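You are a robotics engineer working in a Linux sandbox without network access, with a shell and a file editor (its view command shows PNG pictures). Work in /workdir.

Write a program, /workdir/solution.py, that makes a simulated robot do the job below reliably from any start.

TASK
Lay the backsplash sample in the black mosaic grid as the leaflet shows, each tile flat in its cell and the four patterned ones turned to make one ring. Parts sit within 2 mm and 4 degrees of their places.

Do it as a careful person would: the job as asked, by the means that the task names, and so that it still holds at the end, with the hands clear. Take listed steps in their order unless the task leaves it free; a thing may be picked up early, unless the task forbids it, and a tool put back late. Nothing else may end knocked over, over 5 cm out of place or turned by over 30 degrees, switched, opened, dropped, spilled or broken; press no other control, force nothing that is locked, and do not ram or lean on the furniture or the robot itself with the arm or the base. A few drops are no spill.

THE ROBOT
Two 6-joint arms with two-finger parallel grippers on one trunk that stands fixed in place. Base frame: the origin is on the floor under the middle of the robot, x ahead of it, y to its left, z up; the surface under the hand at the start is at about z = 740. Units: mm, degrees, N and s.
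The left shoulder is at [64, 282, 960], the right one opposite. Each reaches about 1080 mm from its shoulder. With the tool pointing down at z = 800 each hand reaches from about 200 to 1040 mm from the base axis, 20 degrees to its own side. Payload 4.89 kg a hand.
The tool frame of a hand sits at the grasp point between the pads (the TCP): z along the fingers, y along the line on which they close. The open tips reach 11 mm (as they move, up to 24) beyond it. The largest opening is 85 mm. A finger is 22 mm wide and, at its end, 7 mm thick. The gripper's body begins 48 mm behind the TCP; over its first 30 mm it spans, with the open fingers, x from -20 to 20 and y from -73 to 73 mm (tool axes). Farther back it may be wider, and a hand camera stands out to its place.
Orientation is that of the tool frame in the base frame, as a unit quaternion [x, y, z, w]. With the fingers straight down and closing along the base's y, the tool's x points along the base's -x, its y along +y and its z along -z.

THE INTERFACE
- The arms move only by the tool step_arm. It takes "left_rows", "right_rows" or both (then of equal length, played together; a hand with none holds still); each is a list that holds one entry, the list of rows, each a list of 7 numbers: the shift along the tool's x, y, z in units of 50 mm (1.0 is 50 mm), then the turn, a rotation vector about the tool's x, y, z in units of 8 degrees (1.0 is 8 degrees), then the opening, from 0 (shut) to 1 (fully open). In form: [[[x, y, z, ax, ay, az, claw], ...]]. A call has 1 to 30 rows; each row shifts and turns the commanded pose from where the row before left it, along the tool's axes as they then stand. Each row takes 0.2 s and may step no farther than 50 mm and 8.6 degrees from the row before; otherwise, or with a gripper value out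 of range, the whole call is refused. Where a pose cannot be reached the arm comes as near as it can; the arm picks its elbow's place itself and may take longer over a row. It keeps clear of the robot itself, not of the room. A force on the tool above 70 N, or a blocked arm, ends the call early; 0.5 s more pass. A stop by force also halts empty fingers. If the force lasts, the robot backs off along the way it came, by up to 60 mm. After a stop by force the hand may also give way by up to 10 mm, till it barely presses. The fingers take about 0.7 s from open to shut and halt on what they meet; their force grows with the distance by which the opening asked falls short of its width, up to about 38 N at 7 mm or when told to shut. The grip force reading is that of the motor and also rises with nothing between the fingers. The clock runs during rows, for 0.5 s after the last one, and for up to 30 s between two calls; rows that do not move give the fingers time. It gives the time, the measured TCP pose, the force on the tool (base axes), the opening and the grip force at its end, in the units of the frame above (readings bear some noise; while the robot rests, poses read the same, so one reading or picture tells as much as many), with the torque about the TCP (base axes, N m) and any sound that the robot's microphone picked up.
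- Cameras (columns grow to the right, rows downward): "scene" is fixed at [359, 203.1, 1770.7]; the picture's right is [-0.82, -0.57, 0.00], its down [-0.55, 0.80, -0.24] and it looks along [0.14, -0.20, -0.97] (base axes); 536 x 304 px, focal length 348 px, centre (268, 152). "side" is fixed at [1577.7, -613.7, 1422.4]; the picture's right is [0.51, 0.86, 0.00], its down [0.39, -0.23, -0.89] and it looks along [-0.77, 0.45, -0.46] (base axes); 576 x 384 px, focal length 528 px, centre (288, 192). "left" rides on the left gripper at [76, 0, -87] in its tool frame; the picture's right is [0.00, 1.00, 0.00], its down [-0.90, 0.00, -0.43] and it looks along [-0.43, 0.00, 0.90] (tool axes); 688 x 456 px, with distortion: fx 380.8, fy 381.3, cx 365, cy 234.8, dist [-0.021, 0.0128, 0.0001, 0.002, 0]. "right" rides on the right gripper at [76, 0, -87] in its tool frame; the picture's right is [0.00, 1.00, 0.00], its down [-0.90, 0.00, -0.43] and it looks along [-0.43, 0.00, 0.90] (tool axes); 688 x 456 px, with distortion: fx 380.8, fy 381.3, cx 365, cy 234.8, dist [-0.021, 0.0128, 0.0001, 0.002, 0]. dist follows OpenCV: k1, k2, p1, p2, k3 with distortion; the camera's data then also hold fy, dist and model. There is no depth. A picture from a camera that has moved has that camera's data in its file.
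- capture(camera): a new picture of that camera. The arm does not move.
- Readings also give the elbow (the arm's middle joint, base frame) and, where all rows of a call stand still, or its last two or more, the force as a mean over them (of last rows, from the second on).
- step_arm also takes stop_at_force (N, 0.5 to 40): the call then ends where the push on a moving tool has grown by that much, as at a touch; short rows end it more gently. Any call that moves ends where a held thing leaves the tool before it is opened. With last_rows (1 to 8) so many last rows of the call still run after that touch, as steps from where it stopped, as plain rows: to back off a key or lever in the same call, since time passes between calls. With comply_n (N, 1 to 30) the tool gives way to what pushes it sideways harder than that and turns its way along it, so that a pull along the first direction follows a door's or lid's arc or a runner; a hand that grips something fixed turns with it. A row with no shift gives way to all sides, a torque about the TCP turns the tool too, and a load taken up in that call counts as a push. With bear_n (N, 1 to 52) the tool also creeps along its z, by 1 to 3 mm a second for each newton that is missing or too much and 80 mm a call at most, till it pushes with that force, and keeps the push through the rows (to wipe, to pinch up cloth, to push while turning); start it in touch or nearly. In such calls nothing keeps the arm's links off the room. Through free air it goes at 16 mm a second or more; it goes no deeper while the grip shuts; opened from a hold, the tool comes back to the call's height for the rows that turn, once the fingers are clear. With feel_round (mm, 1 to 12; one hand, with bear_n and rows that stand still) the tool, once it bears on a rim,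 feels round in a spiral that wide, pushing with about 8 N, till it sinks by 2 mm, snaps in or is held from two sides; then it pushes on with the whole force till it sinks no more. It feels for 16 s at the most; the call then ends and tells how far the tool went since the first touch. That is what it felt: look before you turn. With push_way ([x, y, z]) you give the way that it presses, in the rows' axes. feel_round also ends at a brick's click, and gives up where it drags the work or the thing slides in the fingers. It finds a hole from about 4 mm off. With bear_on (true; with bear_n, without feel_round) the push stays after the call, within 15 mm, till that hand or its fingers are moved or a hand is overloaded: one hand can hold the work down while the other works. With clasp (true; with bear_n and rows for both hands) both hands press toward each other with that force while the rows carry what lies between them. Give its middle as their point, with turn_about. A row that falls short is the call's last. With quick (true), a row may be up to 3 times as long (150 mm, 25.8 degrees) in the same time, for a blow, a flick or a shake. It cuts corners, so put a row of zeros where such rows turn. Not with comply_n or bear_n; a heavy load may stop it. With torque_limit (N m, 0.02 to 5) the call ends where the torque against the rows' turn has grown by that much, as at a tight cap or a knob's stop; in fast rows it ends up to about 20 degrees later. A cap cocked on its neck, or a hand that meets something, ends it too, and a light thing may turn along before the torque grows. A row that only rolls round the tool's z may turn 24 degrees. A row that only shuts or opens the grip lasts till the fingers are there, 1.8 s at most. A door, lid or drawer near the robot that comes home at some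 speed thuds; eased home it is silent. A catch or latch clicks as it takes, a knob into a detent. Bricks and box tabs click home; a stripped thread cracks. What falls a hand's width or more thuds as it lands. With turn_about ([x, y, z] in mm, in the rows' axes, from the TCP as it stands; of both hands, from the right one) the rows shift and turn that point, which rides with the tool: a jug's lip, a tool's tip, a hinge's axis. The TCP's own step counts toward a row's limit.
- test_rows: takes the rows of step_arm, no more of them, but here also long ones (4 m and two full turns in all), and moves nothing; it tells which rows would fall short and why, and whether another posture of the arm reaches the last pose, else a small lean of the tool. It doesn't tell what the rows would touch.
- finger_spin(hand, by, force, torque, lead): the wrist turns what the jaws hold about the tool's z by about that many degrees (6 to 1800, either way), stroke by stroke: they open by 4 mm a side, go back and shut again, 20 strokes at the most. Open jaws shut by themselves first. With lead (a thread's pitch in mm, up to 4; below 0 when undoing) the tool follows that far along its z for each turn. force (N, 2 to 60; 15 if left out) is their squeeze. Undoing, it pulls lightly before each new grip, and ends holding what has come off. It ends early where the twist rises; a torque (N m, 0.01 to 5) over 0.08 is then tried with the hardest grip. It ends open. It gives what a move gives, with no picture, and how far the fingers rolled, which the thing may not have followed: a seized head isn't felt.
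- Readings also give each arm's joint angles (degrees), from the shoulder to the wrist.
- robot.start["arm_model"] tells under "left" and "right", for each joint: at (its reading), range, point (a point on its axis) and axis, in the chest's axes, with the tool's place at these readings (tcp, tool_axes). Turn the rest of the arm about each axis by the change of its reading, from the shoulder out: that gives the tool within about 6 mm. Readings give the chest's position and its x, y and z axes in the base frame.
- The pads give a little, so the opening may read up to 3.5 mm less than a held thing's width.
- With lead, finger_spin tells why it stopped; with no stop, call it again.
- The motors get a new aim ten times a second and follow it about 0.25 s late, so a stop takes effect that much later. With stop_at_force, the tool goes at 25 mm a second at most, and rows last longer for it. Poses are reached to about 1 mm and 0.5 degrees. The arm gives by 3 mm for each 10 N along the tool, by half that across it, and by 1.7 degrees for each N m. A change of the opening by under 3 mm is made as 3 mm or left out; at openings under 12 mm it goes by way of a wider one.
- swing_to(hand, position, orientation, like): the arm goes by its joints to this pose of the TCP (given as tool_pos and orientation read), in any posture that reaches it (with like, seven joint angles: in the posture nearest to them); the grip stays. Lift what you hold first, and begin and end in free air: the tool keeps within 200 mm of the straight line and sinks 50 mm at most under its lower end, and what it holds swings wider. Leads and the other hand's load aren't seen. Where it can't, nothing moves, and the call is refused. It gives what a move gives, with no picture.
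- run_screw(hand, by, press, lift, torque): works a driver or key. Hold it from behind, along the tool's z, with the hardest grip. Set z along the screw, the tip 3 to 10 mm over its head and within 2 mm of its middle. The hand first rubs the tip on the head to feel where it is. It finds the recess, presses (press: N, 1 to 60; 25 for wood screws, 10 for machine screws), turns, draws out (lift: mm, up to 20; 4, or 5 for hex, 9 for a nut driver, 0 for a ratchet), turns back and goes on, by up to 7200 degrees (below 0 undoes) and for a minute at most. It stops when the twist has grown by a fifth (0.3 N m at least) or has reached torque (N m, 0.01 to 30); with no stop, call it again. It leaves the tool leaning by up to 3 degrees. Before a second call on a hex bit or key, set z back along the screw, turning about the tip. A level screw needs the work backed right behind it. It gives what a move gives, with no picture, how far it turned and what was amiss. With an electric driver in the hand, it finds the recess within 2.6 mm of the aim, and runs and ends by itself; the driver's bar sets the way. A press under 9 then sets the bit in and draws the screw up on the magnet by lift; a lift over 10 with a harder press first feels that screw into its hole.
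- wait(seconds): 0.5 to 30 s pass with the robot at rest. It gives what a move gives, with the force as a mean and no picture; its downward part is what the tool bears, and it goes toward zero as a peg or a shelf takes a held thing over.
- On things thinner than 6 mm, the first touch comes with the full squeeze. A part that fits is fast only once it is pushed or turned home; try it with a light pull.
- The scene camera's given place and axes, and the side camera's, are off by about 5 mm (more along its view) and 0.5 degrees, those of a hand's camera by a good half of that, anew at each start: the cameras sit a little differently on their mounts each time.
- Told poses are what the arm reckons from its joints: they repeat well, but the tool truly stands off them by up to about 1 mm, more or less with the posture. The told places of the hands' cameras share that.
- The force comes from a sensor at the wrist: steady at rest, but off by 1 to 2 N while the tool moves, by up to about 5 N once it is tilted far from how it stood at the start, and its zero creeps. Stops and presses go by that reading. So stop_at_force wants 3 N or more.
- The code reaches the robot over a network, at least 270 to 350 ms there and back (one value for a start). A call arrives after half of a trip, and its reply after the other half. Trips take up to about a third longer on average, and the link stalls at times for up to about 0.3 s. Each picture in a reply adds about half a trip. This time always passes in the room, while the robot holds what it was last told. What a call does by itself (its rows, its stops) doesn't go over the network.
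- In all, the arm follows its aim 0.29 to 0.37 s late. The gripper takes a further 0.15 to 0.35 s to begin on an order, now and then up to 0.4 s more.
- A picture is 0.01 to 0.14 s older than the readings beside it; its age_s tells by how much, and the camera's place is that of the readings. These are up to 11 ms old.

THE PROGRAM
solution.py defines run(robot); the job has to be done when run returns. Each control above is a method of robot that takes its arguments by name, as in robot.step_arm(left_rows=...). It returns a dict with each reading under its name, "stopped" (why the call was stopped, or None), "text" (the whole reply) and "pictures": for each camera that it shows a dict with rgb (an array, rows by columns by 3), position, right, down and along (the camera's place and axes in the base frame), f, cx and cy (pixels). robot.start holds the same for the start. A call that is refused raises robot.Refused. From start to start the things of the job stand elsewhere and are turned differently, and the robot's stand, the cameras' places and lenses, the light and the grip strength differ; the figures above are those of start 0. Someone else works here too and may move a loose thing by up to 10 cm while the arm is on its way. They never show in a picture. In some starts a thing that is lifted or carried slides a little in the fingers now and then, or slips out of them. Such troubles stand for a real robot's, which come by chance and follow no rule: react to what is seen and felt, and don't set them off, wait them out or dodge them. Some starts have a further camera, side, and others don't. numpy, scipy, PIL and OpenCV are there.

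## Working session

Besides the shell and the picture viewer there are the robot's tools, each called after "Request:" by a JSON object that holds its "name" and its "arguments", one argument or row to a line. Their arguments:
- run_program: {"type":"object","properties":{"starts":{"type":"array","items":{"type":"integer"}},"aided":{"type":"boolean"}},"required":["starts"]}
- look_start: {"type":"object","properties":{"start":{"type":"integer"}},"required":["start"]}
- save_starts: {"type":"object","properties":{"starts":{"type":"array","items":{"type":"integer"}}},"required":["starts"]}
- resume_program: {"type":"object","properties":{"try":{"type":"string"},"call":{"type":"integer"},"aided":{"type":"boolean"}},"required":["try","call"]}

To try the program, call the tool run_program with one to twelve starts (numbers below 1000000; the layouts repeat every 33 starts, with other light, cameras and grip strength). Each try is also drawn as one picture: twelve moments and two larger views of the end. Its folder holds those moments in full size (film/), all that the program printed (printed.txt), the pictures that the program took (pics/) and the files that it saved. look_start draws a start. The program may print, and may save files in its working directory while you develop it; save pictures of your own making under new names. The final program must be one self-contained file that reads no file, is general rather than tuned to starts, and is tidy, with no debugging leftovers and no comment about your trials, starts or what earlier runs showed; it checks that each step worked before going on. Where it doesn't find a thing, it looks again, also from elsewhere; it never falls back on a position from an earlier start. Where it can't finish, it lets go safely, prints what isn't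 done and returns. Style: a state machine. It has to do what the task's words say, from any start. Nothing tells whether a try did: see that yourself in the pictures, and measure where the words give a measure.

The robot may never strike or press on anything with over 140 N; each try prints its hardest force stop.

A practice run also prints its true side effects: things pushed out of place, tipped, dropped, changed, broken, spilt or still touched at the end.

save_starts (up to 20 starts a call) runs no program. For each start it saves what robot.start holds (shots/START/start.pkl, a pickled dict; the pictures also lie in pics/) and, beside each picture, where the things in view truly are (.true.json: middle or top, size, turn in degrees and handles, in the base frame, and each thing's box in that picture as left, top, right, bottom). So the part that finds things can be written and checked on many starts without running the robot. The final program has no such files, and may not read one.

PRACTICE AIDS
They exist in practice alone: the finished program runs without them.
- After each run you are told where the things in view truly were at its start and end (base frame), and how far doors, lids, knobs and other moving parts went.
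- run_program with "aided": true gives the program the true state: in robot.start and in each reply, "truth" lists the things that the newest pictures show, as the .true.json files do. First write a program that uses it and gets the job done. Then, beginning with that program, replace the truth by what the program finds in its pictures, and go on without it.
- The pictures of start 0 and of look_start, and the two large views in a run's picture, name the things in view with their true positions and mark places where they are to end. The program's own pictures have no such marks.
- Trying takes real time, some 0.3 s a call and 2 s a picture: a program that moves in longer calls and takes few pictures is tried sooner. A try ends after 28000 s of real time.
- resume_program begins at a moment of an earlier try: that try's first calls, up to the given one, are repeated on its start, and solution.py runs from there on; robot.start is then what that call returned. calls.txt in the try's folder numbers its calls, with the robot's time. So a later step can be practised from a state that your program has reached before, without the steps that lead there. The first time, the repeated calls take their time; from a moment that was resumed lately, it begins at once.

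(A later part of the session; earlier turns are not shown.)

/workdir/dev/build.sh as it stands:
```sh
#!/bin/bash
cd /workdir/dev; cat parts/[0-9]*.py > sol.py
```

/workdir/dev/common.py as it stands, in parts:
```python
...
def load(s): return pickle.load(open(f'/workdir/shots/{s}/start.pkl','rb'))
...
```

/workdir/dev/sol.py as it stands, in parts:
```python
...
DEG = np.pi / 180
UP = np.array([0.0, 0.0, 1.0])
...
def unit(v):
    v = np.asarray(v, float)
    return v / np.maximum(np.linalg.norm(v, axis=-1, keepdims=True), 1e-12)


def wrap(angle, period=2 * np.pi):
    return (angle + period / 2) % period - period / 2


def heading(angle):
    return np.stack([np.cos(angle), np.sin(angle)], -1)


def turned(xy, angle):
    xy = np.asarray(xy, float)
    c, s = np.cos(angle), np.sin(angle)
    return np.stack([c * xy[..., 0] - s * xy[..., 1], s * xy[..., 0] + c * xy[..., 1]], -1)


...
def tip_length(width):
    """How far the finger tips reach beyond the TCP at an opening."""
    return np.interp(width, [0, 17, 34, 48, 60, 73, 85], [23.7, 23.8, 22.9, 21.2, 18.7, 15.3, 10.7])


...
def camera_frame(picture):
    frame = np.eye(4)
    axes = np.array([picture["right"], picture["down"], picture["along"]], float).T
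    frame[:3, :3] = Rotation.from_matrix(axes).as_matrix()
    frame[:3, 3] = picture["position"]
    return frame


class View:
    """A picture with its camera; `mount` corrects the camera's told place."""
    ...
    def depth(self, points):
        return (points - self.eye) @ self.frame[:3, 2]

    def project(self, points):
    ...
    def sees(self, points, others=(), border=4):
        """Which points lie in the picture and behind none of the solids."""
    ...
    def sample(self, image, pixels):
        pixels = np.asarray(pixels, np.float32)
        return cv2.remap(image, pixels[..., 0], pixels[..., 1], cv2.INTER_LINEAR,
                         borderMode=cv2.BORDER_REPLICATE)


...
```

View /workdir/dev/a.png

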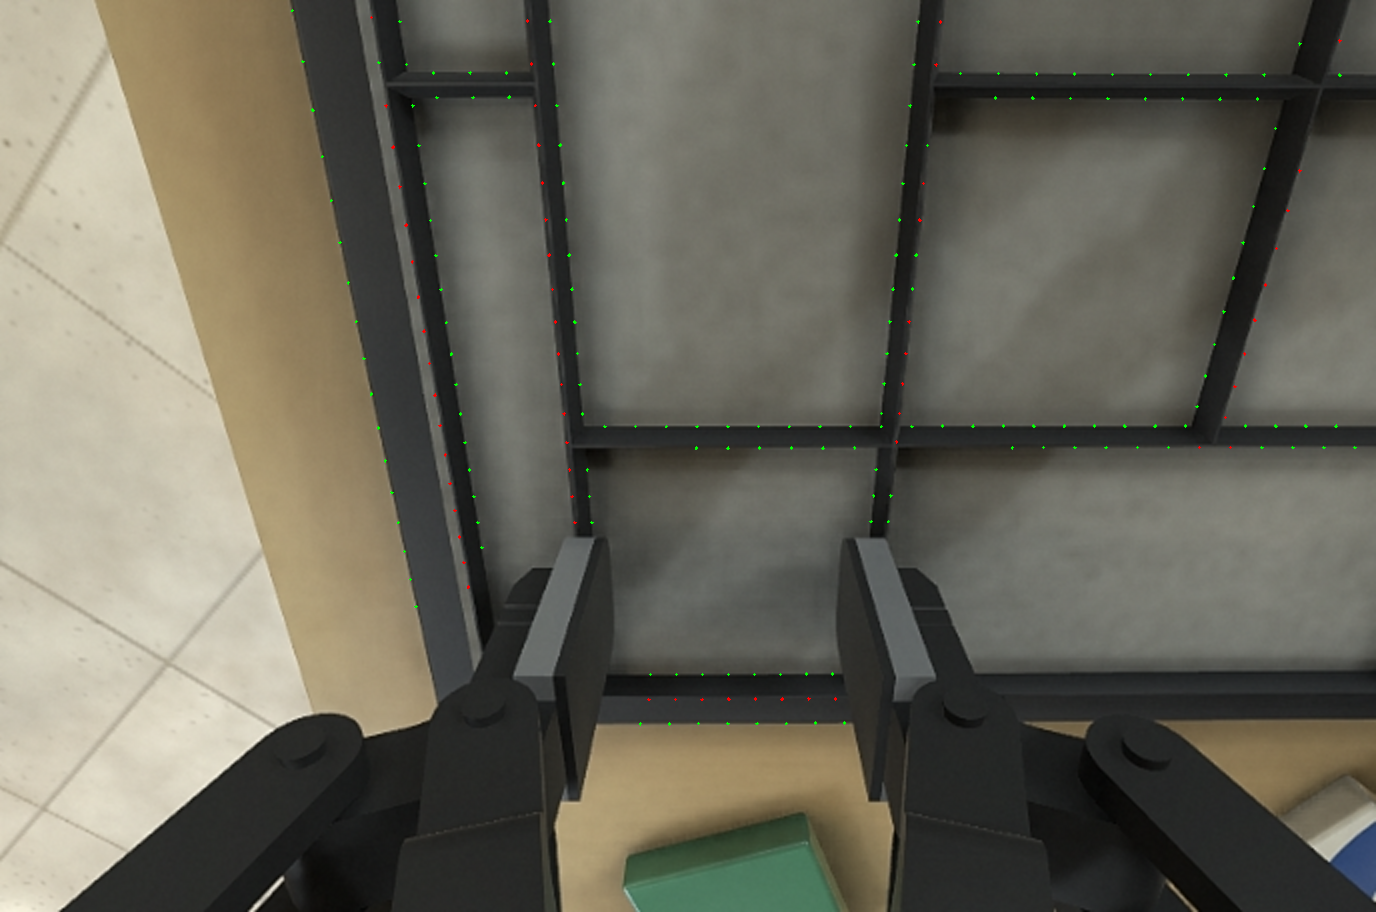

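```bash
cd /workdir/dev; cat > parts/50_arm.py <<'E'
# ------------------------------------------------------------------ the arms
#
# An aim is [x, y, z, lean x, lean y, yaw] of a TCP. The lean says which way and
# how far the fingers point off the vertical; the camera looks along the yaw.

DOWN = Rotation.from_euler("y", np.pi)
OPEN = 85.0
ROW_SHIFT, ROW_TURN, MOST_ROWS = 50.0, 8 * DEG, 30


class Trouble(Exception):
    """A step did not work out."""


def axes_of(aims):
    aims = np.asarray(aims, float)
    zero = np.zeros_like(aims[..., 0])
    lean = Rotation.from_rotvec(np.stack([aims[..., 4], -aims[..., 3], zero], -1))
    return (lean * Rotation.from_rotvec(np.stack([zero, zero, aims[..., 5]], -1)) * DOWN).as_matrix()


def tool_frame(aim):
    frame = np.eye(4)
    frame[:3, :3], frame[:3, 3] = axes_of(aim), aim[:3]
    return frame


def aim_of(frame):
    point = frame[:3, 2]
    lean = unit(point[:2]) * np.arctan2(np.hypot(*point[:2]), -point[2])
    upright = Rotation.from_rotvec([-lean[1], lean[0], 0]).as_matrix() @ frame[:3, :3]
    return np.r_[frame[:3, 3], lean, np.arctan2(-upright[1, 0], -upright[0, 0])]


def moved(aim, x=0.0, y=0.0, z=0.0):
    return np.asarray(aim, float) + [x, y, z, 0, 0, 0]


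def at_height(aim, z):
    return moved(aim, z=z - aim[2])


def between(aims, shift, turn):
    """The way through the aims, in steps no longer than these."""
    way = [aims[0]]
    for a, b in zip(aims, aims[1:]):
        count = max(np.linalg.norm(b[:3] - a[:3]) / shift,
                    (abs(b[5] - a[5]) + np.linalg.norm(b[3:5] - a[3:5])) / turn)
        way += list(np.linspace(a, b, int(np.ceil(count - 1e-6)) + 1)[1:])
    return np.array(way)


def hand_spheres(width):
    """Centres (tool frame) and radii of balls that hold the gripper and its camera."""
    half, tip = width / 2, tip_length(width)
    balls = [(0, 0, z, 42) for z in (-85, -115, -145, -175, -205, -240, -265)]
    balls += [(50, 0, -115, 24), (86, 0, -104, 33)]
    for s in (1, -1):
        balls += [(0, s * (half + 5), tip - 24, 16), (0, s * (half + 10), tip - 45, 20),
                  (0, s * min(half + 22, 54), -52, 22), (0, s * 42, -72, 24)]
    return np.array(balls, float)


class Arm:
    def __init__(self, robot, side, readings):
        self.robot, self.side, self.readings = robot, side, readings
        model = robot.start["arm_model"][side]
        point, axis = np.array(model["point"]), np.array(model["axis"])

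        def apart(p, joint):
            return np.linalg.norm(np.cross(p - point[joint], axis[joint]))

        self.base = point[0] + robot.start["chest position"]
        self.upper, self.fore = apart(point[3], 1), apart(point[4], 3)
        self.wrist, self.hand = apart(point[5], 6), apart(np.array(model["tcp"]), 5)
        across = np.cross(UP, np.cross(axis[1], UP))
        self.offsets = [(point[k] - point[0]) @ across for k in (1, 3, 5)]
        self.roll_range = model["range"][6][1] * DEG
        self.lens = np.linalg.inv(self.tool) @ camera_frame(robot.start["pictures"][side])
        self.mount, self.calibrated = np.zeros(6), False
        self.opening = OPEN

    @property
    def tool(self):
        frame = np.eye(4)
        frame[:3, :3] = Rotation.from_quat(self.readings[self.side + "_orientation"]).as_matrix()
        frame[:3, 3] = self.readings[self.side + "_tool_pos"]
        return frame

    @property
    def aim(self):
        return self.unwound(aim_of(self.tool))

    @property
    def width(self):
        return self.readings[self.side + "_gripper_width"]

    @property
    def force(self):
        return np.array(self.readings[self.side + "_ft_force"], float)

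    def bearing(self, wrists):
        """The heading of the plane in which the arm stands to put its wrist there."""
        way = wrists - self.base
        reach = np.maximum(np.hypot(way[..., 0], way[..., 1]), abs(self.offsets[2]) + 1)
        return np.arctan2(way[..., 1], way[..., 0]) - np.arcsin(self.offsets[2] / reach)

    def unwound(self, aims):
        """The same aims, with the yaws that the last joint can take."""
        aims = np.array(aims, float)
        ahead = self.bearing(aims[..., :3] - self.hand * axes_of(aims)[..., 2])
        aims[..., 5] = ahead + wrap(aims[..., 5] - ahead)
        return aims

    def posture(self, aims, width):
        """For each aim: mm of reach to spare (below 0 if none), and balls that hold the arm."""
        axes = axes_of(aims)
        wrist = aims[:, :3] - self.hand * axes[:, :, 2]
        bearing = self.bearing(wrist)
        ahead = np.c_[heading(bearing), np.zeros(len(aims))]
        across = np.cross(UP, ahead)
        link = unit(np.cross(axes[:, :, 2], across))
        knuckle = wrist - self.wrist * link
        u, v = ((knuckle - self.base) * ahead).sum(1), knuckle[:, 2] - self.base[2]
        span = np.hypot(u, v)
        spare = np.minimum(self.upper + self.fore - span, span - 190)
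        roll = np.arctan2((np.cross(-axes[:, :, 0], link) * axes[:, :, 2]).sum(1),
                          -(axes[:, :, 0] * link).sum(1))
        roll += np.round((aims[:, 5] - bearing - roll) / (2 * np.pi)) * 2 * np.pi
        spare[np.abs(roll) > self.roll_range - 4 * DEG] = -100
        spare[np.abs((axes[:, :, 2] * across).sum(1)) > np.cos(25 * DEG)] = -100
        bend = np.clip((self.upper ** 2 + span ** 2 - self.fore ** 2) / (2 * self.upper * span), -1, 1)
        rise = np.arctan2(v, u) + np.arccos(bend)
        elbow = self.base + self.upper * (np.cos(rise)[:, None] * ahead + np.sin(rise)[:, None] * UP)
        end = knuckle - self.offsets[2] * across
        upper, fore = self.offsets[0] * across, self.offsets[1] * across
        capsules = [(self.base + upper, elbow + upper, 56, 9), (elbow + upper, elbow + fore, 62, 3),
                    (elbow + fore, end + fore, 42, 11), (end + fore - 0.15 * upper, knuckle, 44, 5),
                    (knuckle - 25 * link, wrist, 44, 4)]
        hand = hand_spheres(width)
        centres = [a + k * (b - a) for a, b, _, count in capsules for k in np.linspace(0, 1, count)]
        centres = np.concatenate([np.stack(centres, 1),
                                  aims[:, None, :3] + np.einsum("nij,kj->nki", axes, hand[:, :3])], 1)
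        radii = np.r_[[r for _, _, r, count in capsules for _ in range(count)], hand[:, 3]]
        return spare, centres, radii

    def rows(self, aims, step):
        way = between([self.aim, *aims], step, ROW_TURN)
        axes, rows = axes_of(way), []
        for k in range(1, len(way)):
            shift = (way[k, :3] - way[k - 1, :3]) @ axes[k - 1] / ROW_SHIFT
            turn = Rotation.from_matrix(axes[k - 1].T @ axes[k]).as_rotvec() / ROW_TURN
            rows.append([*map(float, shift), *map(float, turn), self.opening / OPEN])
        return rows

    def still(self, count):
        return [[0.0] * 6 + [self.opening / OPEN]] * count

    def play(self, rows, **options):
        """Plays rows; tells why they were stopped, if they were."""
        for k in range(0, len(rows), MOST_ROWS):
            reply = self.robot.step_arm(**{self.side + "_rows": [rows[k:k + MOST_ROWS]]}, **options)
            self.readings.update(reply)
            if reply["stopped"]:
                return reply["stopped"]
        return None

    def move(self, *aims, step=45.0, **options):
        return self.play(self.rows(aims, step) + self.still(1), **options)

    def grip(self, opening):
        self.opening = float(np.clip(opening, 0, OPEN))
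        return self.play(self.still(3))

    def look(self):
        picture = self.robot.capture(camera=self.side)["pictures"][self.side]
        return View(picture, self.mount, camera_frame(picture) @ np.linalg.inv(self.lens), self.width)


E
./build.sh; cp sol.py ../solution.py; cat >> ../solution.py <<'E'
import pickle
def run(robot):
    readings=dict(robot.start); arms=[Arm(robot,s,readings) for s in ('left','right')]; log=[]
    def snap(a,tag):
        p=robot.capture(camera=a.side)['pictures'][a.side]; log.append((tag,a.side,p,camera_frame(p)@np.linalg.inv(a.lens),a.width))
    def both(f):
        rows=[a.rows(f(a,s),45) for a,s in zip(arms,(1,-1))]; n=max(map(len,rows))+1
        rows=[r+a.still(n-len(r)) for r,a in zip(rows,arms)]
        r=robot.step_arm(left_rows=[rows[0]],right_rows=[rows[1]]); readings.update(r)
        for l in r['text'].split('\n'):
            if 'reach' in l or 'stopp' in l: print(l)
    both(lambda a,s:[at_height(a.aim,1150)])
    for lean,x,z in ((7,450,1250),(33,490,1300)):
        for k,(dx,dy) in enumerate(((0,0),(0,80),(1,0))):
            t=(lean+25)*DEG
            both(lambda a,s:[np.array([x-70*dx*np.cos(t),s*(230+dy),z-70*dx*np.sin(t),lean*DEG,0,0])])
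            for a in arms: snap(a,f'high {lean} {k}')
    both(lambda a,s:[np.array([330,s*520,1240,0,0,0])])
    r=robot.capture(camera='scene'); log.append(('scene','scene',r['pictures']['scene'],None,0))
    g=[t for t in r['truth'] if t['name']=='mosaic grid'][0]; yaw=((g['yaw']+135)%180-135)*DEG
    for u,v in ((-270,-30),(0,-90),(300,-20)):
        P=np.array(g['centre'][:2])+turned([u,v],yaw); a=arms[0] if P[1]>100 and yaw<-20*DEG else arms[1]
        d=P-a.base[:2]; D=np.linalg.norm(d); e=d/D; cam=np.clip(D-60,300,720); t=np.arctan2(D-cam,430); lean=max(t-18*DEG,-10*DEG)
        aim=np.r_[a.base[:2]+e*(cam+76),1090,e*lean,np.arctan2(e[1],e[0])]
        if P[0]<450: aim=np.r_[P+[80,0],1090,0,0,a.bearing(np.r_[P,0])-160*DEG if a.side=='right' else 0]
        print(a.side,a.move(at_height(aim,1150),aim),(a.aim-aim).round(1)); snap(a,f'mid {u}')
        a.move(at_height(aim,1150),np.array([330,520*np.sign(a.base[1]),1240,0,0,0]))
    print(robot.test_rows(right_rows=[[[-8,0,0,0,0,0,1],[-8,0,0,0,0,0,1]]]))
    pickle.dump(log,open('log.pkl','wb'))
E
```

```text
(no output)
```

Request:
{"name": "run_program", "arguments": {
  "starts": [0,12],
  "aided": true
}}

```text
start 0: the program ran to its end; ended at 50 s after 31 calls; force stops 0; side effects: none; picture: runs/008_start0/film.png
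truly, at the start (base frame, mm): mosaic grid middle [594.0, 42.0, 750.0], turned 0.0 degrees; patterned tile middle [370.0, -16.0, 745.0], turned -4.0 degrees; long white tile middle [405.0, 104.0, 745.0], turned 67.0 degrees; green tile middle [391.0, -95.0, 745.0], turned -83.0 degrees; blue liner tile middle [246.0, -37.0, 748.0], turned 52.0 degrees; patterned tile middle [762.0, -18.0, 745.0], turned 53.0 degrees; long white tile middle [754.0, 98.0, 745.0], turned 90.0 degrees; green tile middle [941.0, -30.0, 745.0], turned 108.0 degrees; blue liner tile middle [871.0, -126.0, 748.0], turned 165.0 degrees; patterned tile middle [241.0, 152.0, 745.0], turned 165.0 degrees; long white tile middle [323.0, 98.0, 745.0], turned 90.0 degrees; green tile middle [323.0, -86.0, 745.0], turned 0.0 degrees; blue liner tile middle [386.0, 215.0, 748.0], turned 1.0 degrees; patterned tile middle [860.0, -37.0, 745.0], turned 163.0 degrees; long white tile middle [860.0, 100.0, 745.0], turned 97.0 degrees; green tile middle [941.0, 154.0, 745.0], turned 88.0 degrees
truly, at the end (base frame, mm): mosaic grid middle [594.0, 42.0, 750.0], turned 0.0 degrees; patterned tile middle [370.0, -16.0, 745.0], turned -4.0 degrees; long white tile middle [405.0, 104.0, 745.0], turned 67.0 degrees; green tile middle [391.0, -95.0, 745.0], turned -83.0 degrees; blue liner tile middle [246.0, -37.0, 748.0], turned 52.0 degrees; patterned tile middle [762.0, -18.0, 745.0], turned 53.0 degrees; long white tile middle [754.0, 98.0, 745.0], turned 90.0 degrees; green tile middle [941.0, -30.0, 745.0], turned 108.0 degrees; blue liner tile middle [871.0, -126.0, 748.0], turned 165.0 degrees; patterned tile middle [241.0, 152.0, 745.0], turned 165.0 degrees; long white tile middle [323.0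, 98.0, 745.0], turned 90.0 degrees; green tile middle [323.0, -86.0, 745.0], turned 0.0 degrees; blue liner tile middle [386.0, 215.0, 748.0], turned 1.0 degrees; patterned tile middle [860.0, -37.0, 745.0], turned 163.0 degrees; long white tile middle [860.0, 100.0, 745.0], turned 97.0 degrees; green tile middle [941.0, 154.0, 745.0], turned 88.0 degrees
rom here)', 'right hand would fall short': 'row 2 (row 2: joint 3 at its end (1 is at the shoulder); short by 335.0 mm and 0.0 degrees; no clear posture reaches the last pose from here)', 'truth': [{'name': 'mosaic grid', 'centre': [594.0, 42.0, 750.0], 'size': [236.0, 276.0, 20.0], 'yaw': 0.0, 'tilt': 0, 'foot_top_z': [740.0, 760.0]}, {'name': 'patterned tile', 'centre': [370.0, -16.0, 745.0], 'size': [48.0, 48.0, 10.0], 'yaw': -4.0, 'tilt': 0, 'foot_top_z': [740.0, 750.0]}, {'name': 'long white tile', 'centre': [405.0, 104.0, 745.0], 'size': [100.0, 48.0, 10.0], 'yaw': 67.0, 'tilt': 0, 'foot_top_z': [740.0, 750.0]}, {'name': 'green tile', 'centre': [391.0, -95.0, 745.0], 'size': [48.0, 48.0, 10.0], 'yaw': -83.0, 'tilt': 0, 'foot_top_z': [740.0, 750.0]}, {'name': 'blue liner tile', 'centre': [246.0, -37.0, 748.0], 'size': [100.0, 16.0, 16.0], 'yaw': 52.0, 'tilt': 0, 'foot_top_z': [740.0, 756.0]}, {'name': 'patterned tile', 'centre': [762.0, -18.0, 745.0], 'size': [48.0, 48.0, 10.0], 'yaw': 53.0, 'tilt': 0, 'foot_top_z': [740.0, 750.0]}, {'name': 'long white tile', 'centre': [754.0, 98.0, 745.0], 'size': [100.0, 48.0, 10.0], 'yaw': 90.0, 'tilt': 0, 'foot_top_z': [740.0, 750.0]}, {'name': 'green tile', 'centre': [941.0, -30.0, 745.0], 'size': [48.0, 48.0, 10.0], 'yaw': 108.0, 'tilt': 0, 'foot_top_z': [740.0, 750.0]}, {'name': 'blue liner tile', 'centre': [871.0, -126.0, 748.0], 'size': [100.0, 16.0, 16.0], 'yaw': 165.0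, 'tilt': 0, 'foot_top_z': [740.0, 756.0]}, {'name': 'patterned tile', 'centre': [241.0, 152.0, 745.0], 'size': [48.0, 48.0, 10.0], 'yaw': 165.0, 'tilt': 0, 'foot_top_z': [740.0, 750.0]}, {'name': 'long white tile', 'centre': [323.0, 98.0, 745.0], 'size': [100.0, 48.0, 10.0], 'yaw': 90.0, 'tilt': 0, 'foot_top_z': [740.0, 750.0]}, {'name': 'green tile', 'centre': [323.0, -86.0, 745.0], 'size': [48.0, 48.0, 10.0], 'yaw': 0.0, 'tilt': 0, 'foot_top_z': [740.0, 750.0]}, {'name': 'blue liner tile', 'centre': [386.0, 215.0, 748.0], 'size': [100.0, 16.0, 16.0], 'yaw': 1.0, 'tilt': 0, 'foot_top_z': [740.0, 756.0]}, {'name': 'patterned tile', 'centre': [860.0, -37.0, 745.0], 'size': [48.0, 48.0, 10.0], 'yaw': 163.0, 'tilt': 0, 'foot_top_z': [740.0, 750.0]}, {'name': 'long white tile', 'centre': [860.0, 100.0, 745.0], 'size': [100.0, 48.0, 10.0], 'yaw': 97.0, 'tilt': 0, 'foot_top_z': [740.0, 750.0]}, {'name': 'green tile', 'centre': [941.0, 154.0, 745.0], 'size': [48.0, 48.0, 10.0], 'yaw': 88.0, 'tilt': 0, 'foot_top_z': [740.0, 750.0]}], 'pictures': {}}

start 12: the program ran to its end; ended at 43 s after 31 calls; force stops 0; side effects: none; picture: runs/008_start12/film.png
truly, at the start (base frame, mm): mosaic grid middle [810.0, -28.0, 750.0], turned -90.0 degrees; patterned tile middle [867.0, 229.0, 745.0], turned 143.0 degrees; long white tile middle [917.0, 149.0, 745.0], turned 0.0 degrees; green tile middle [745.0, 138.0, 745.0], turned -105.0 degrees; blue liner tile middle [766.0, 310.0, 748.0], turned 6.0 degrees; patterned tile middle [948.0, -189.0, 745.0], turned 96.0 degrees; long white tile middle [816.0, -215.0, 745.0], turned 175.0 degrees; green tile middle [858.0, -423.0, 745.0], turned -124.0 degrees; blue liner tile middle [677.0, -335.0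, 748.0], turned -2.0 degrees; patterned tile middle [766.0, 233.0, 745.0], turned 2.0 degrees; long white tile middle [1001.0, 247.0, 745.0], turned -103.0 degrees; green tile middle [658.0, 252.0, 745.0], turned 154.0 degrees; blue liner tile middle [627.0, 9.0, 748.0], turned 78.0 degrees; patterned tile middle [922.0, -317.0, 745.0], turned -5.0 degrees; long white tile middle [819.0, -318.0, 745.0], turned 7.0 degrees; green tile middle [697.0, -220.0, 745.0], turned -61.0 degrees
truly, at the end (base frame, mm): mosaic grid middle [810.0, -28.0, 750.0], turned -90.0 degrees; patterned tile middle [867.0, 229.0, 745.0], turned 143.0 degrees; long white tile middle [917.0, 149.0, 745.0], turned 0.0 degrees; green tile middle [745.0, 138.0, 745.0], turned -105.0 degrees; blue liner tile middle [766.0, 310.0, 748.0], turned 6.0 degrees; patterned tile middle [948.0, -189.0, 745.0], turned 96.0 degrees; long white tile middle [816.0, -215.0, 745.0], turned 175.0 degrees; green tile middle [858.0, -423.0, 745.0], turned -124.0 degrees; blue liner tile middle [677.0, -335.0, 748.0], turned -2.0 degrees; patterned tile middle [766.0, 233.0, 745.0], turned 2.0 degrees; long white tile middle [1001.0, 247.0, 745.0], turned -103.0 degrees; green tile middle [658.0, 252.0, 745.0], turned 154.0 degrees; blue liner tile middle [627.0, 9.0, 748.0], turned 78.0 degrees; patterned tile middle [922.0, -317.0, 745.0], turned -5.0 degrees; long white tile middle [819.0, -318.0, 745.0], turned 7.0 degrees; green tile middle [697.0, -220.0, 745.0], turned -61.0 degrees
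right hand would fall short': 'row 2 (row 2: joint 3 at its end (1 is at the shoulder); short by 336.0 mm and 0.0 degrees; no clear posture reaches the last pose from here)', 'truth': [{'name': 'mosaic grid', 'centre': [810.0, -28.0, 750.0], 'size': [236.0, 276.0, 20.0], 'yaw': -90.0, 'tilt': 0, 'foot_top_z': [740.0, 760.0]}, {'name': 'patterned tile', 'centre': [867.0, 229.0, 745.0], 'size': [48.0, 48.0, 10.0], 'yaw': 143.0, 'tilt': 0, 'foot_top_z': [740.0, 750.0]}, {'name': 'long white tile', 'centre': [917.0, 149.0, 745.0], 'size': [100.0, 48.0, 10.0], 'yaw': 0.0, 'tilt': 0, 'foot_top_z': [740.0, 750.0]}, {'name': 'green tile', 'centre': [745.0, 138.0, 745.0], 'size': [48.0, 48.0, 10.0], 'yaw': -105.0, 'tilt': 0, 'foot_top_z': [740.0, 750.0]}, {'name': 'blue liner tile', 'centre': [766.0, 310.0, 748.0], 'size': [100.0, 16.0, 16.0], 'yaw': 6.0, 'tilt': 0, 'foot_top_z': [740.0, 756.0]}, {'name': 'patterned tile', 'centre': [948.0, -189.0, 745.0], 'size': [48.0, 48.0, 10.0], 'yaw': 96.0, 'tilt': 0, 'foot_top_z': [740.0, 750.0]}, {'name': 'long white tile', 'centre': [816.0, -215.0, 745.0], 'size': [100.0, 48.0, 10.0], 'yaw': 175.0, 'tilt': 0, 'foot_top_z': [740.0, 750.0]}, {'name': 'green tile', 'centre': [858.0, -423.0, 745.0], 'size': [48.0, 48.0, 10.0], 'yaw': -124.0, 'tilt': 0, 'foot_top_z': [740.0, 750.0]}, {'name': 'blue liner tile', 'centre': [677.0, -335.0, 748.0], 'size': [100.0, 16.0, 16.0], 'yaw': -2.0, 'tilt': 0, 'foot_top_z': [740.0, 756.0]}, {'name': 'patterned tile', 'centre': [766.0, 233.0, 745.0], 'size': [48.0, 48.0, 10.0], 'yaw': 2.0, 'tilt': 0, 'foot_top_z': [740.0, 750.0]}, {'name': 'long white tile', 'centre': [1001.0, 247.0, 745.0], 'size': [100.0, 48.0, 10.0], 'yaw': -103.0, 'tilt': 0, 'foot_top_z': [740.0, 750.0]}, {'name': 'green tile', 'centre':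 [658.0, 252.0, 745.0], 'size': [48.0, 48.0, 10.0], 'yaw': 154.0, 'tilt': 0, 'foot_top_z': [740.0, 750.0]}, {'name': 'blue liner tile', 'centre': [627.0, 9.0, 748.0], 'size': [100.0, 16.0, 16.0], 'yaw': 78.0, 'tilt': 0, 'foot_top_z': [740.0, 756.0]}, {'name': 'patterned tile', 'centre': [922.0, -317.0, 745.0], 'size': [48.0, 48.0, 10.0], 'yaw': -5.0, 'tilt': 0, 'foot_top_z': [740.0, 750.0]}, {'name': 'long white tile', 'centre': [819.0, -318.0, 745.0], 'size': [100.0, 48.0, 10.0], 'yaw': 7.0, 'tilt': 0, 'foot_top_z': [740.0, 750.0]}, {'name': 'green tile', 'centre': [697.0, -220.0, 745.0], 'size': [48.0, 48.0, 10.0], 'yaw': -61.0, 'tilt': 0, 'foot_top_z': [740.0, 750.0]}], 'pictures': {}}
```

```bash
cd /workdir; cut -c1-200 runs/008_start0/printed.txt | head; python3 -c "
import cv2,numpy as np,pickle
out=[]
for s in (0,12):
    log=pickle.load(open(f'runs/008_start{s}/log.pkl','rb'))
    ims=[cv2.resize(l[2]['rgb'],(400,265),interpolation=cv2.INTER_AREA) for l in log if not l[0].startswith('high') or l[0].endswith(' 0')]
    out+=[np.hstack(ims[:4]),np.hstack(ims[4:8])]
cv2.imwrite('dev/b.png',np.vstack(out)[...,::-1])
"
```

```text
right None [ 1.8 -1.6 -2.   0.   0.  -0. ]
right None [-0.5  1.5 -0.4  0.  -0.   0. ]
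right None [ 1.8 -1.9  0.4  0.  -0.  -0. ]
{'stopped': None, 'text': 'right hand would fall short: row 2 (row 2: joint 3 at its end (1 is at the shoulder); short by 335.0 mm and 0.0 degrees; no clear posture reaches the last pose from here)', 
```

View /workdir/dev/b.png

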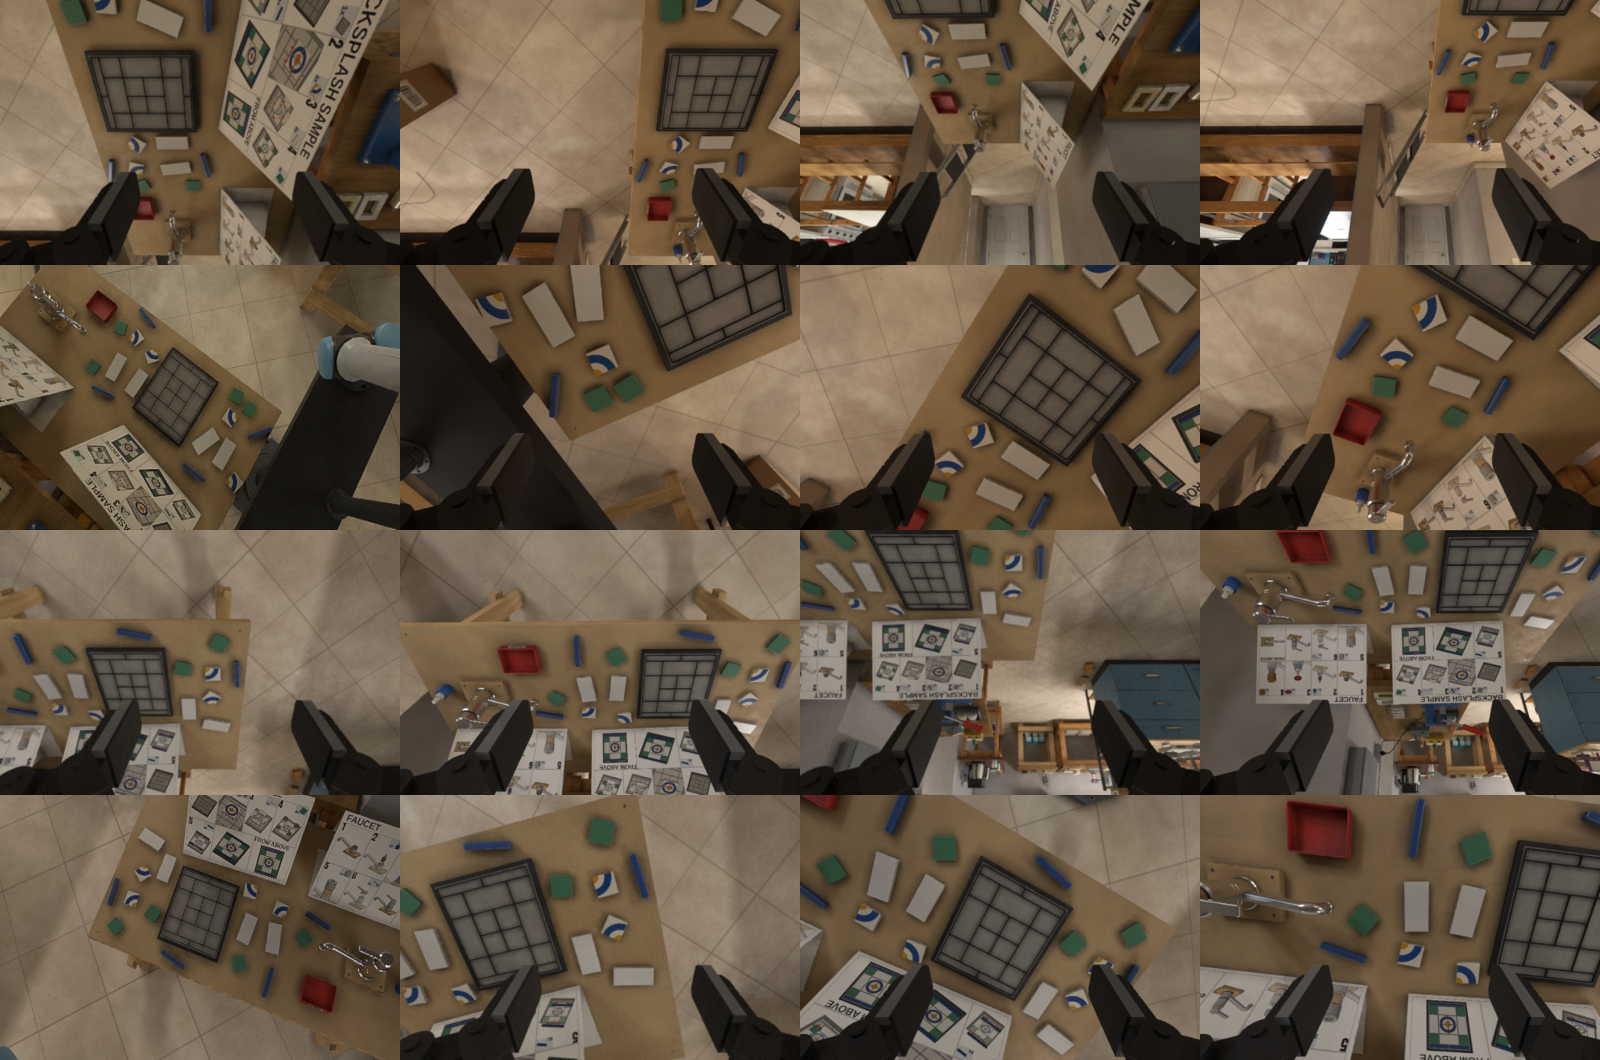

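```bash
cd /workdir/dev; cat > parts/40_room.py <<'E'
# ------------------------------------------------------------------ the room

AREA_LOW, AREA_HIGH = np.array([100.0, -760.0]), np.array([1400.0, 760.0])


def stereo_points(first, *others):
    """Points of whatever shows edges in neighbouring pictures, by a sweep in depth."""
    height, width = first.grey.shape
    pixels = np.stack(np.meshgrid(np.arange(width), np.arange(height)), -1).astype(float)
    rays = first.rays(pixels.reshape(-1, 2)).reshape(height, width, 3)
    free = first.sees(first.eye + 300 * rays, border=6)

    def detail(view):
        smooth = cv2.GaussianBlur(view.grey, (0, 0), 0.8)
        return np.log(smooth + 20) - cv2.GaussianBlur(np.log(smooth + 20), (0, 0), 3.0)

    def window(image):
        return cv2.blur(image, (9, 9))

    own = detail(first)
    power = window(own * own)
    theirs = [np.dstack([detail(view), free]).astype(np.float32) for view in others]
    nearness = np.linspace(1 / 170, 1 / 3000, 200)
    coarse = rays[::4, ::4]
    spots = (pixels / 4).astype(np.float32)
    scores = np.empty((len(nearness), height, width), np.float16)
    for k, near in enumerate(nearness):
        score = np.ones_like(own)
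        for view, image in zip(others, theirs):
            where = first.sample(view.project(first.eye + coarse / near).astype(np.float32), spots)
            warped = cv2.remap(image, where, None, cv2.INTER_LINEAR)
            other, seen = cv2.split(warped)
            match = 2 * window(own * other) / (power + window(other * other) + 1e-5)
            score = np.minimum(score, np.where(seen > 0.99, match, 0.8))
        scores[k] = score
    best = scores.argmax(0)
    rows, cols = np.nonzero(free & (power > 0.025 ** 2) & (scores.max(0) > 0.82))
    curves, best = scores[:, rows, cols].astype(np.float32), best[rows, cols]
    away = np.abs(np.arange(len(nearness))[:, None] - best) > 4
    single = np.where(away, curves, -1).max(0) < curves.max(0) - 0.04
    return first.eye + rays[rows, cols][single] / nearness[best[single], None]


E
./build.sh; cat > t_st.py <<'E'
import sol, pickle, sys, time, numpy as np, cv2
from sol import *
def views(f):
    log=pickle.load(open(f,'rb')); return [(l[0],l[1],View(l[2],tool=l[3],width=l[4])) for l in log]
if __name__=='__main__':
  out=[]
  for f in sys.argv[1:]:
    V=views(f); P=[]; t=time.time()
    tags=sorted(set(v[0][:-2] for v in V if v[0].startswith('high')))
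    for tag in tags:
        for side in ('left','right'):
            P.append(stereo_points(*[v[2] for v in V if v[0][:-2]==tag and v[1]==side]))
    print([len(p) for p in P],time.time()-t)
    P=np.vstack(P); P=P[np.argsort(P[:,2])]; im=np.zeros((650,760,3),np.uint8)
    lut=cv2.applyColorMap(np.arange(256,dtype=np.uint8),cv2.COLORMAP_JET)[:,0]
    for p in P:
        r,c=int((1400-p[0])/2),int((760-p[1])/2)
        if 0<=r<650 and 0<=c<760 and p[2]>700: im[r,c]=(90,90,90) if p[2]<780 else lut[int(np.clip((p[2]-780)/300*255,0,255))]
    out.append(im)
  cv2.imwrite('a.png',np.hstack(out))
E
python3 t_st.py ../runs/008_start{0,12}/log.pkl
```

```text
[68954, 69711, 94302, 53097] 20.899416208267212
[85777, 105351, 45080, 61370] 20.826814889907837
```

View /workdir/dev/a.png

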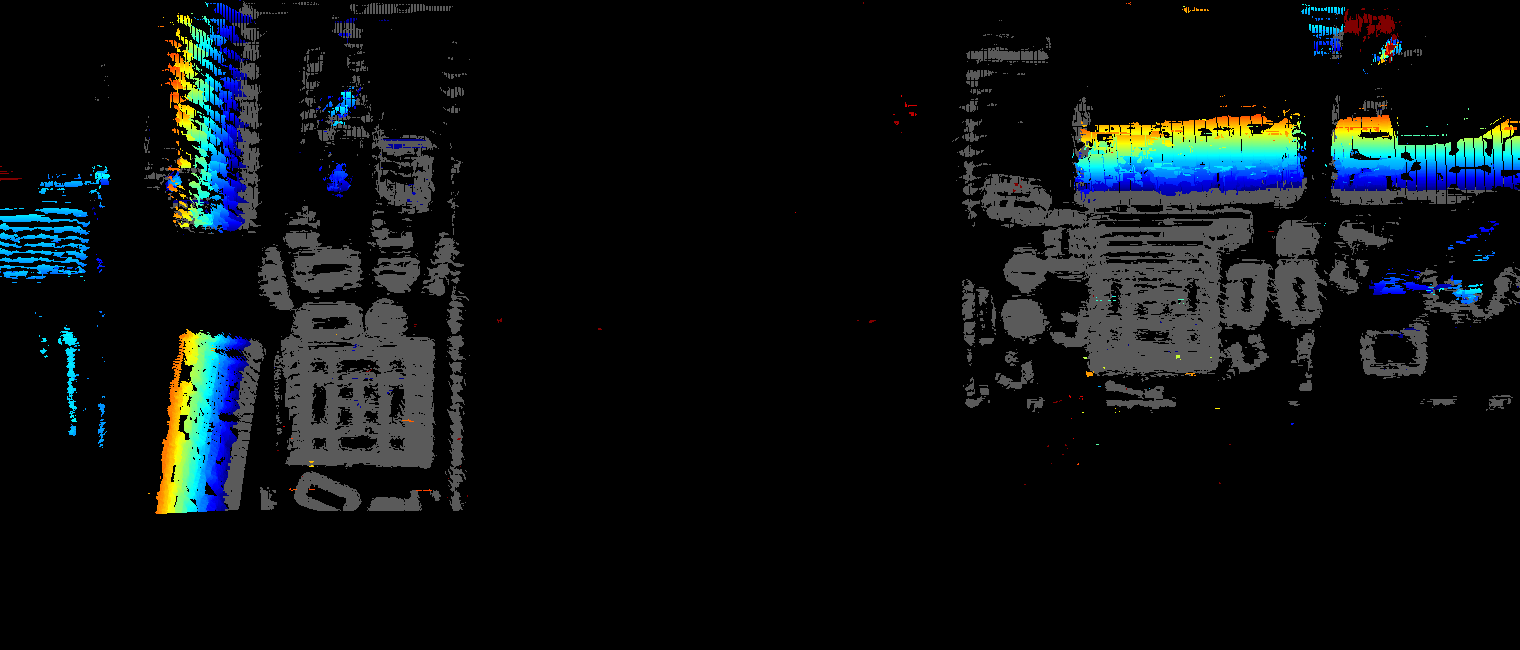

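```bash
cd /workdir; sed -i 's/((7,450,1250),(33,490,1300))/((-9,455,1245),(27,490,1280))/; /test_rows/d; s/print(a.side,a.move(at_height(aim,1150),aim),(a.aim-aim).round(1))/a.move(at_height(aim,1150),aim)/' solution.py; cp solution.py dev/collect.py
```

```text
(no output)
```

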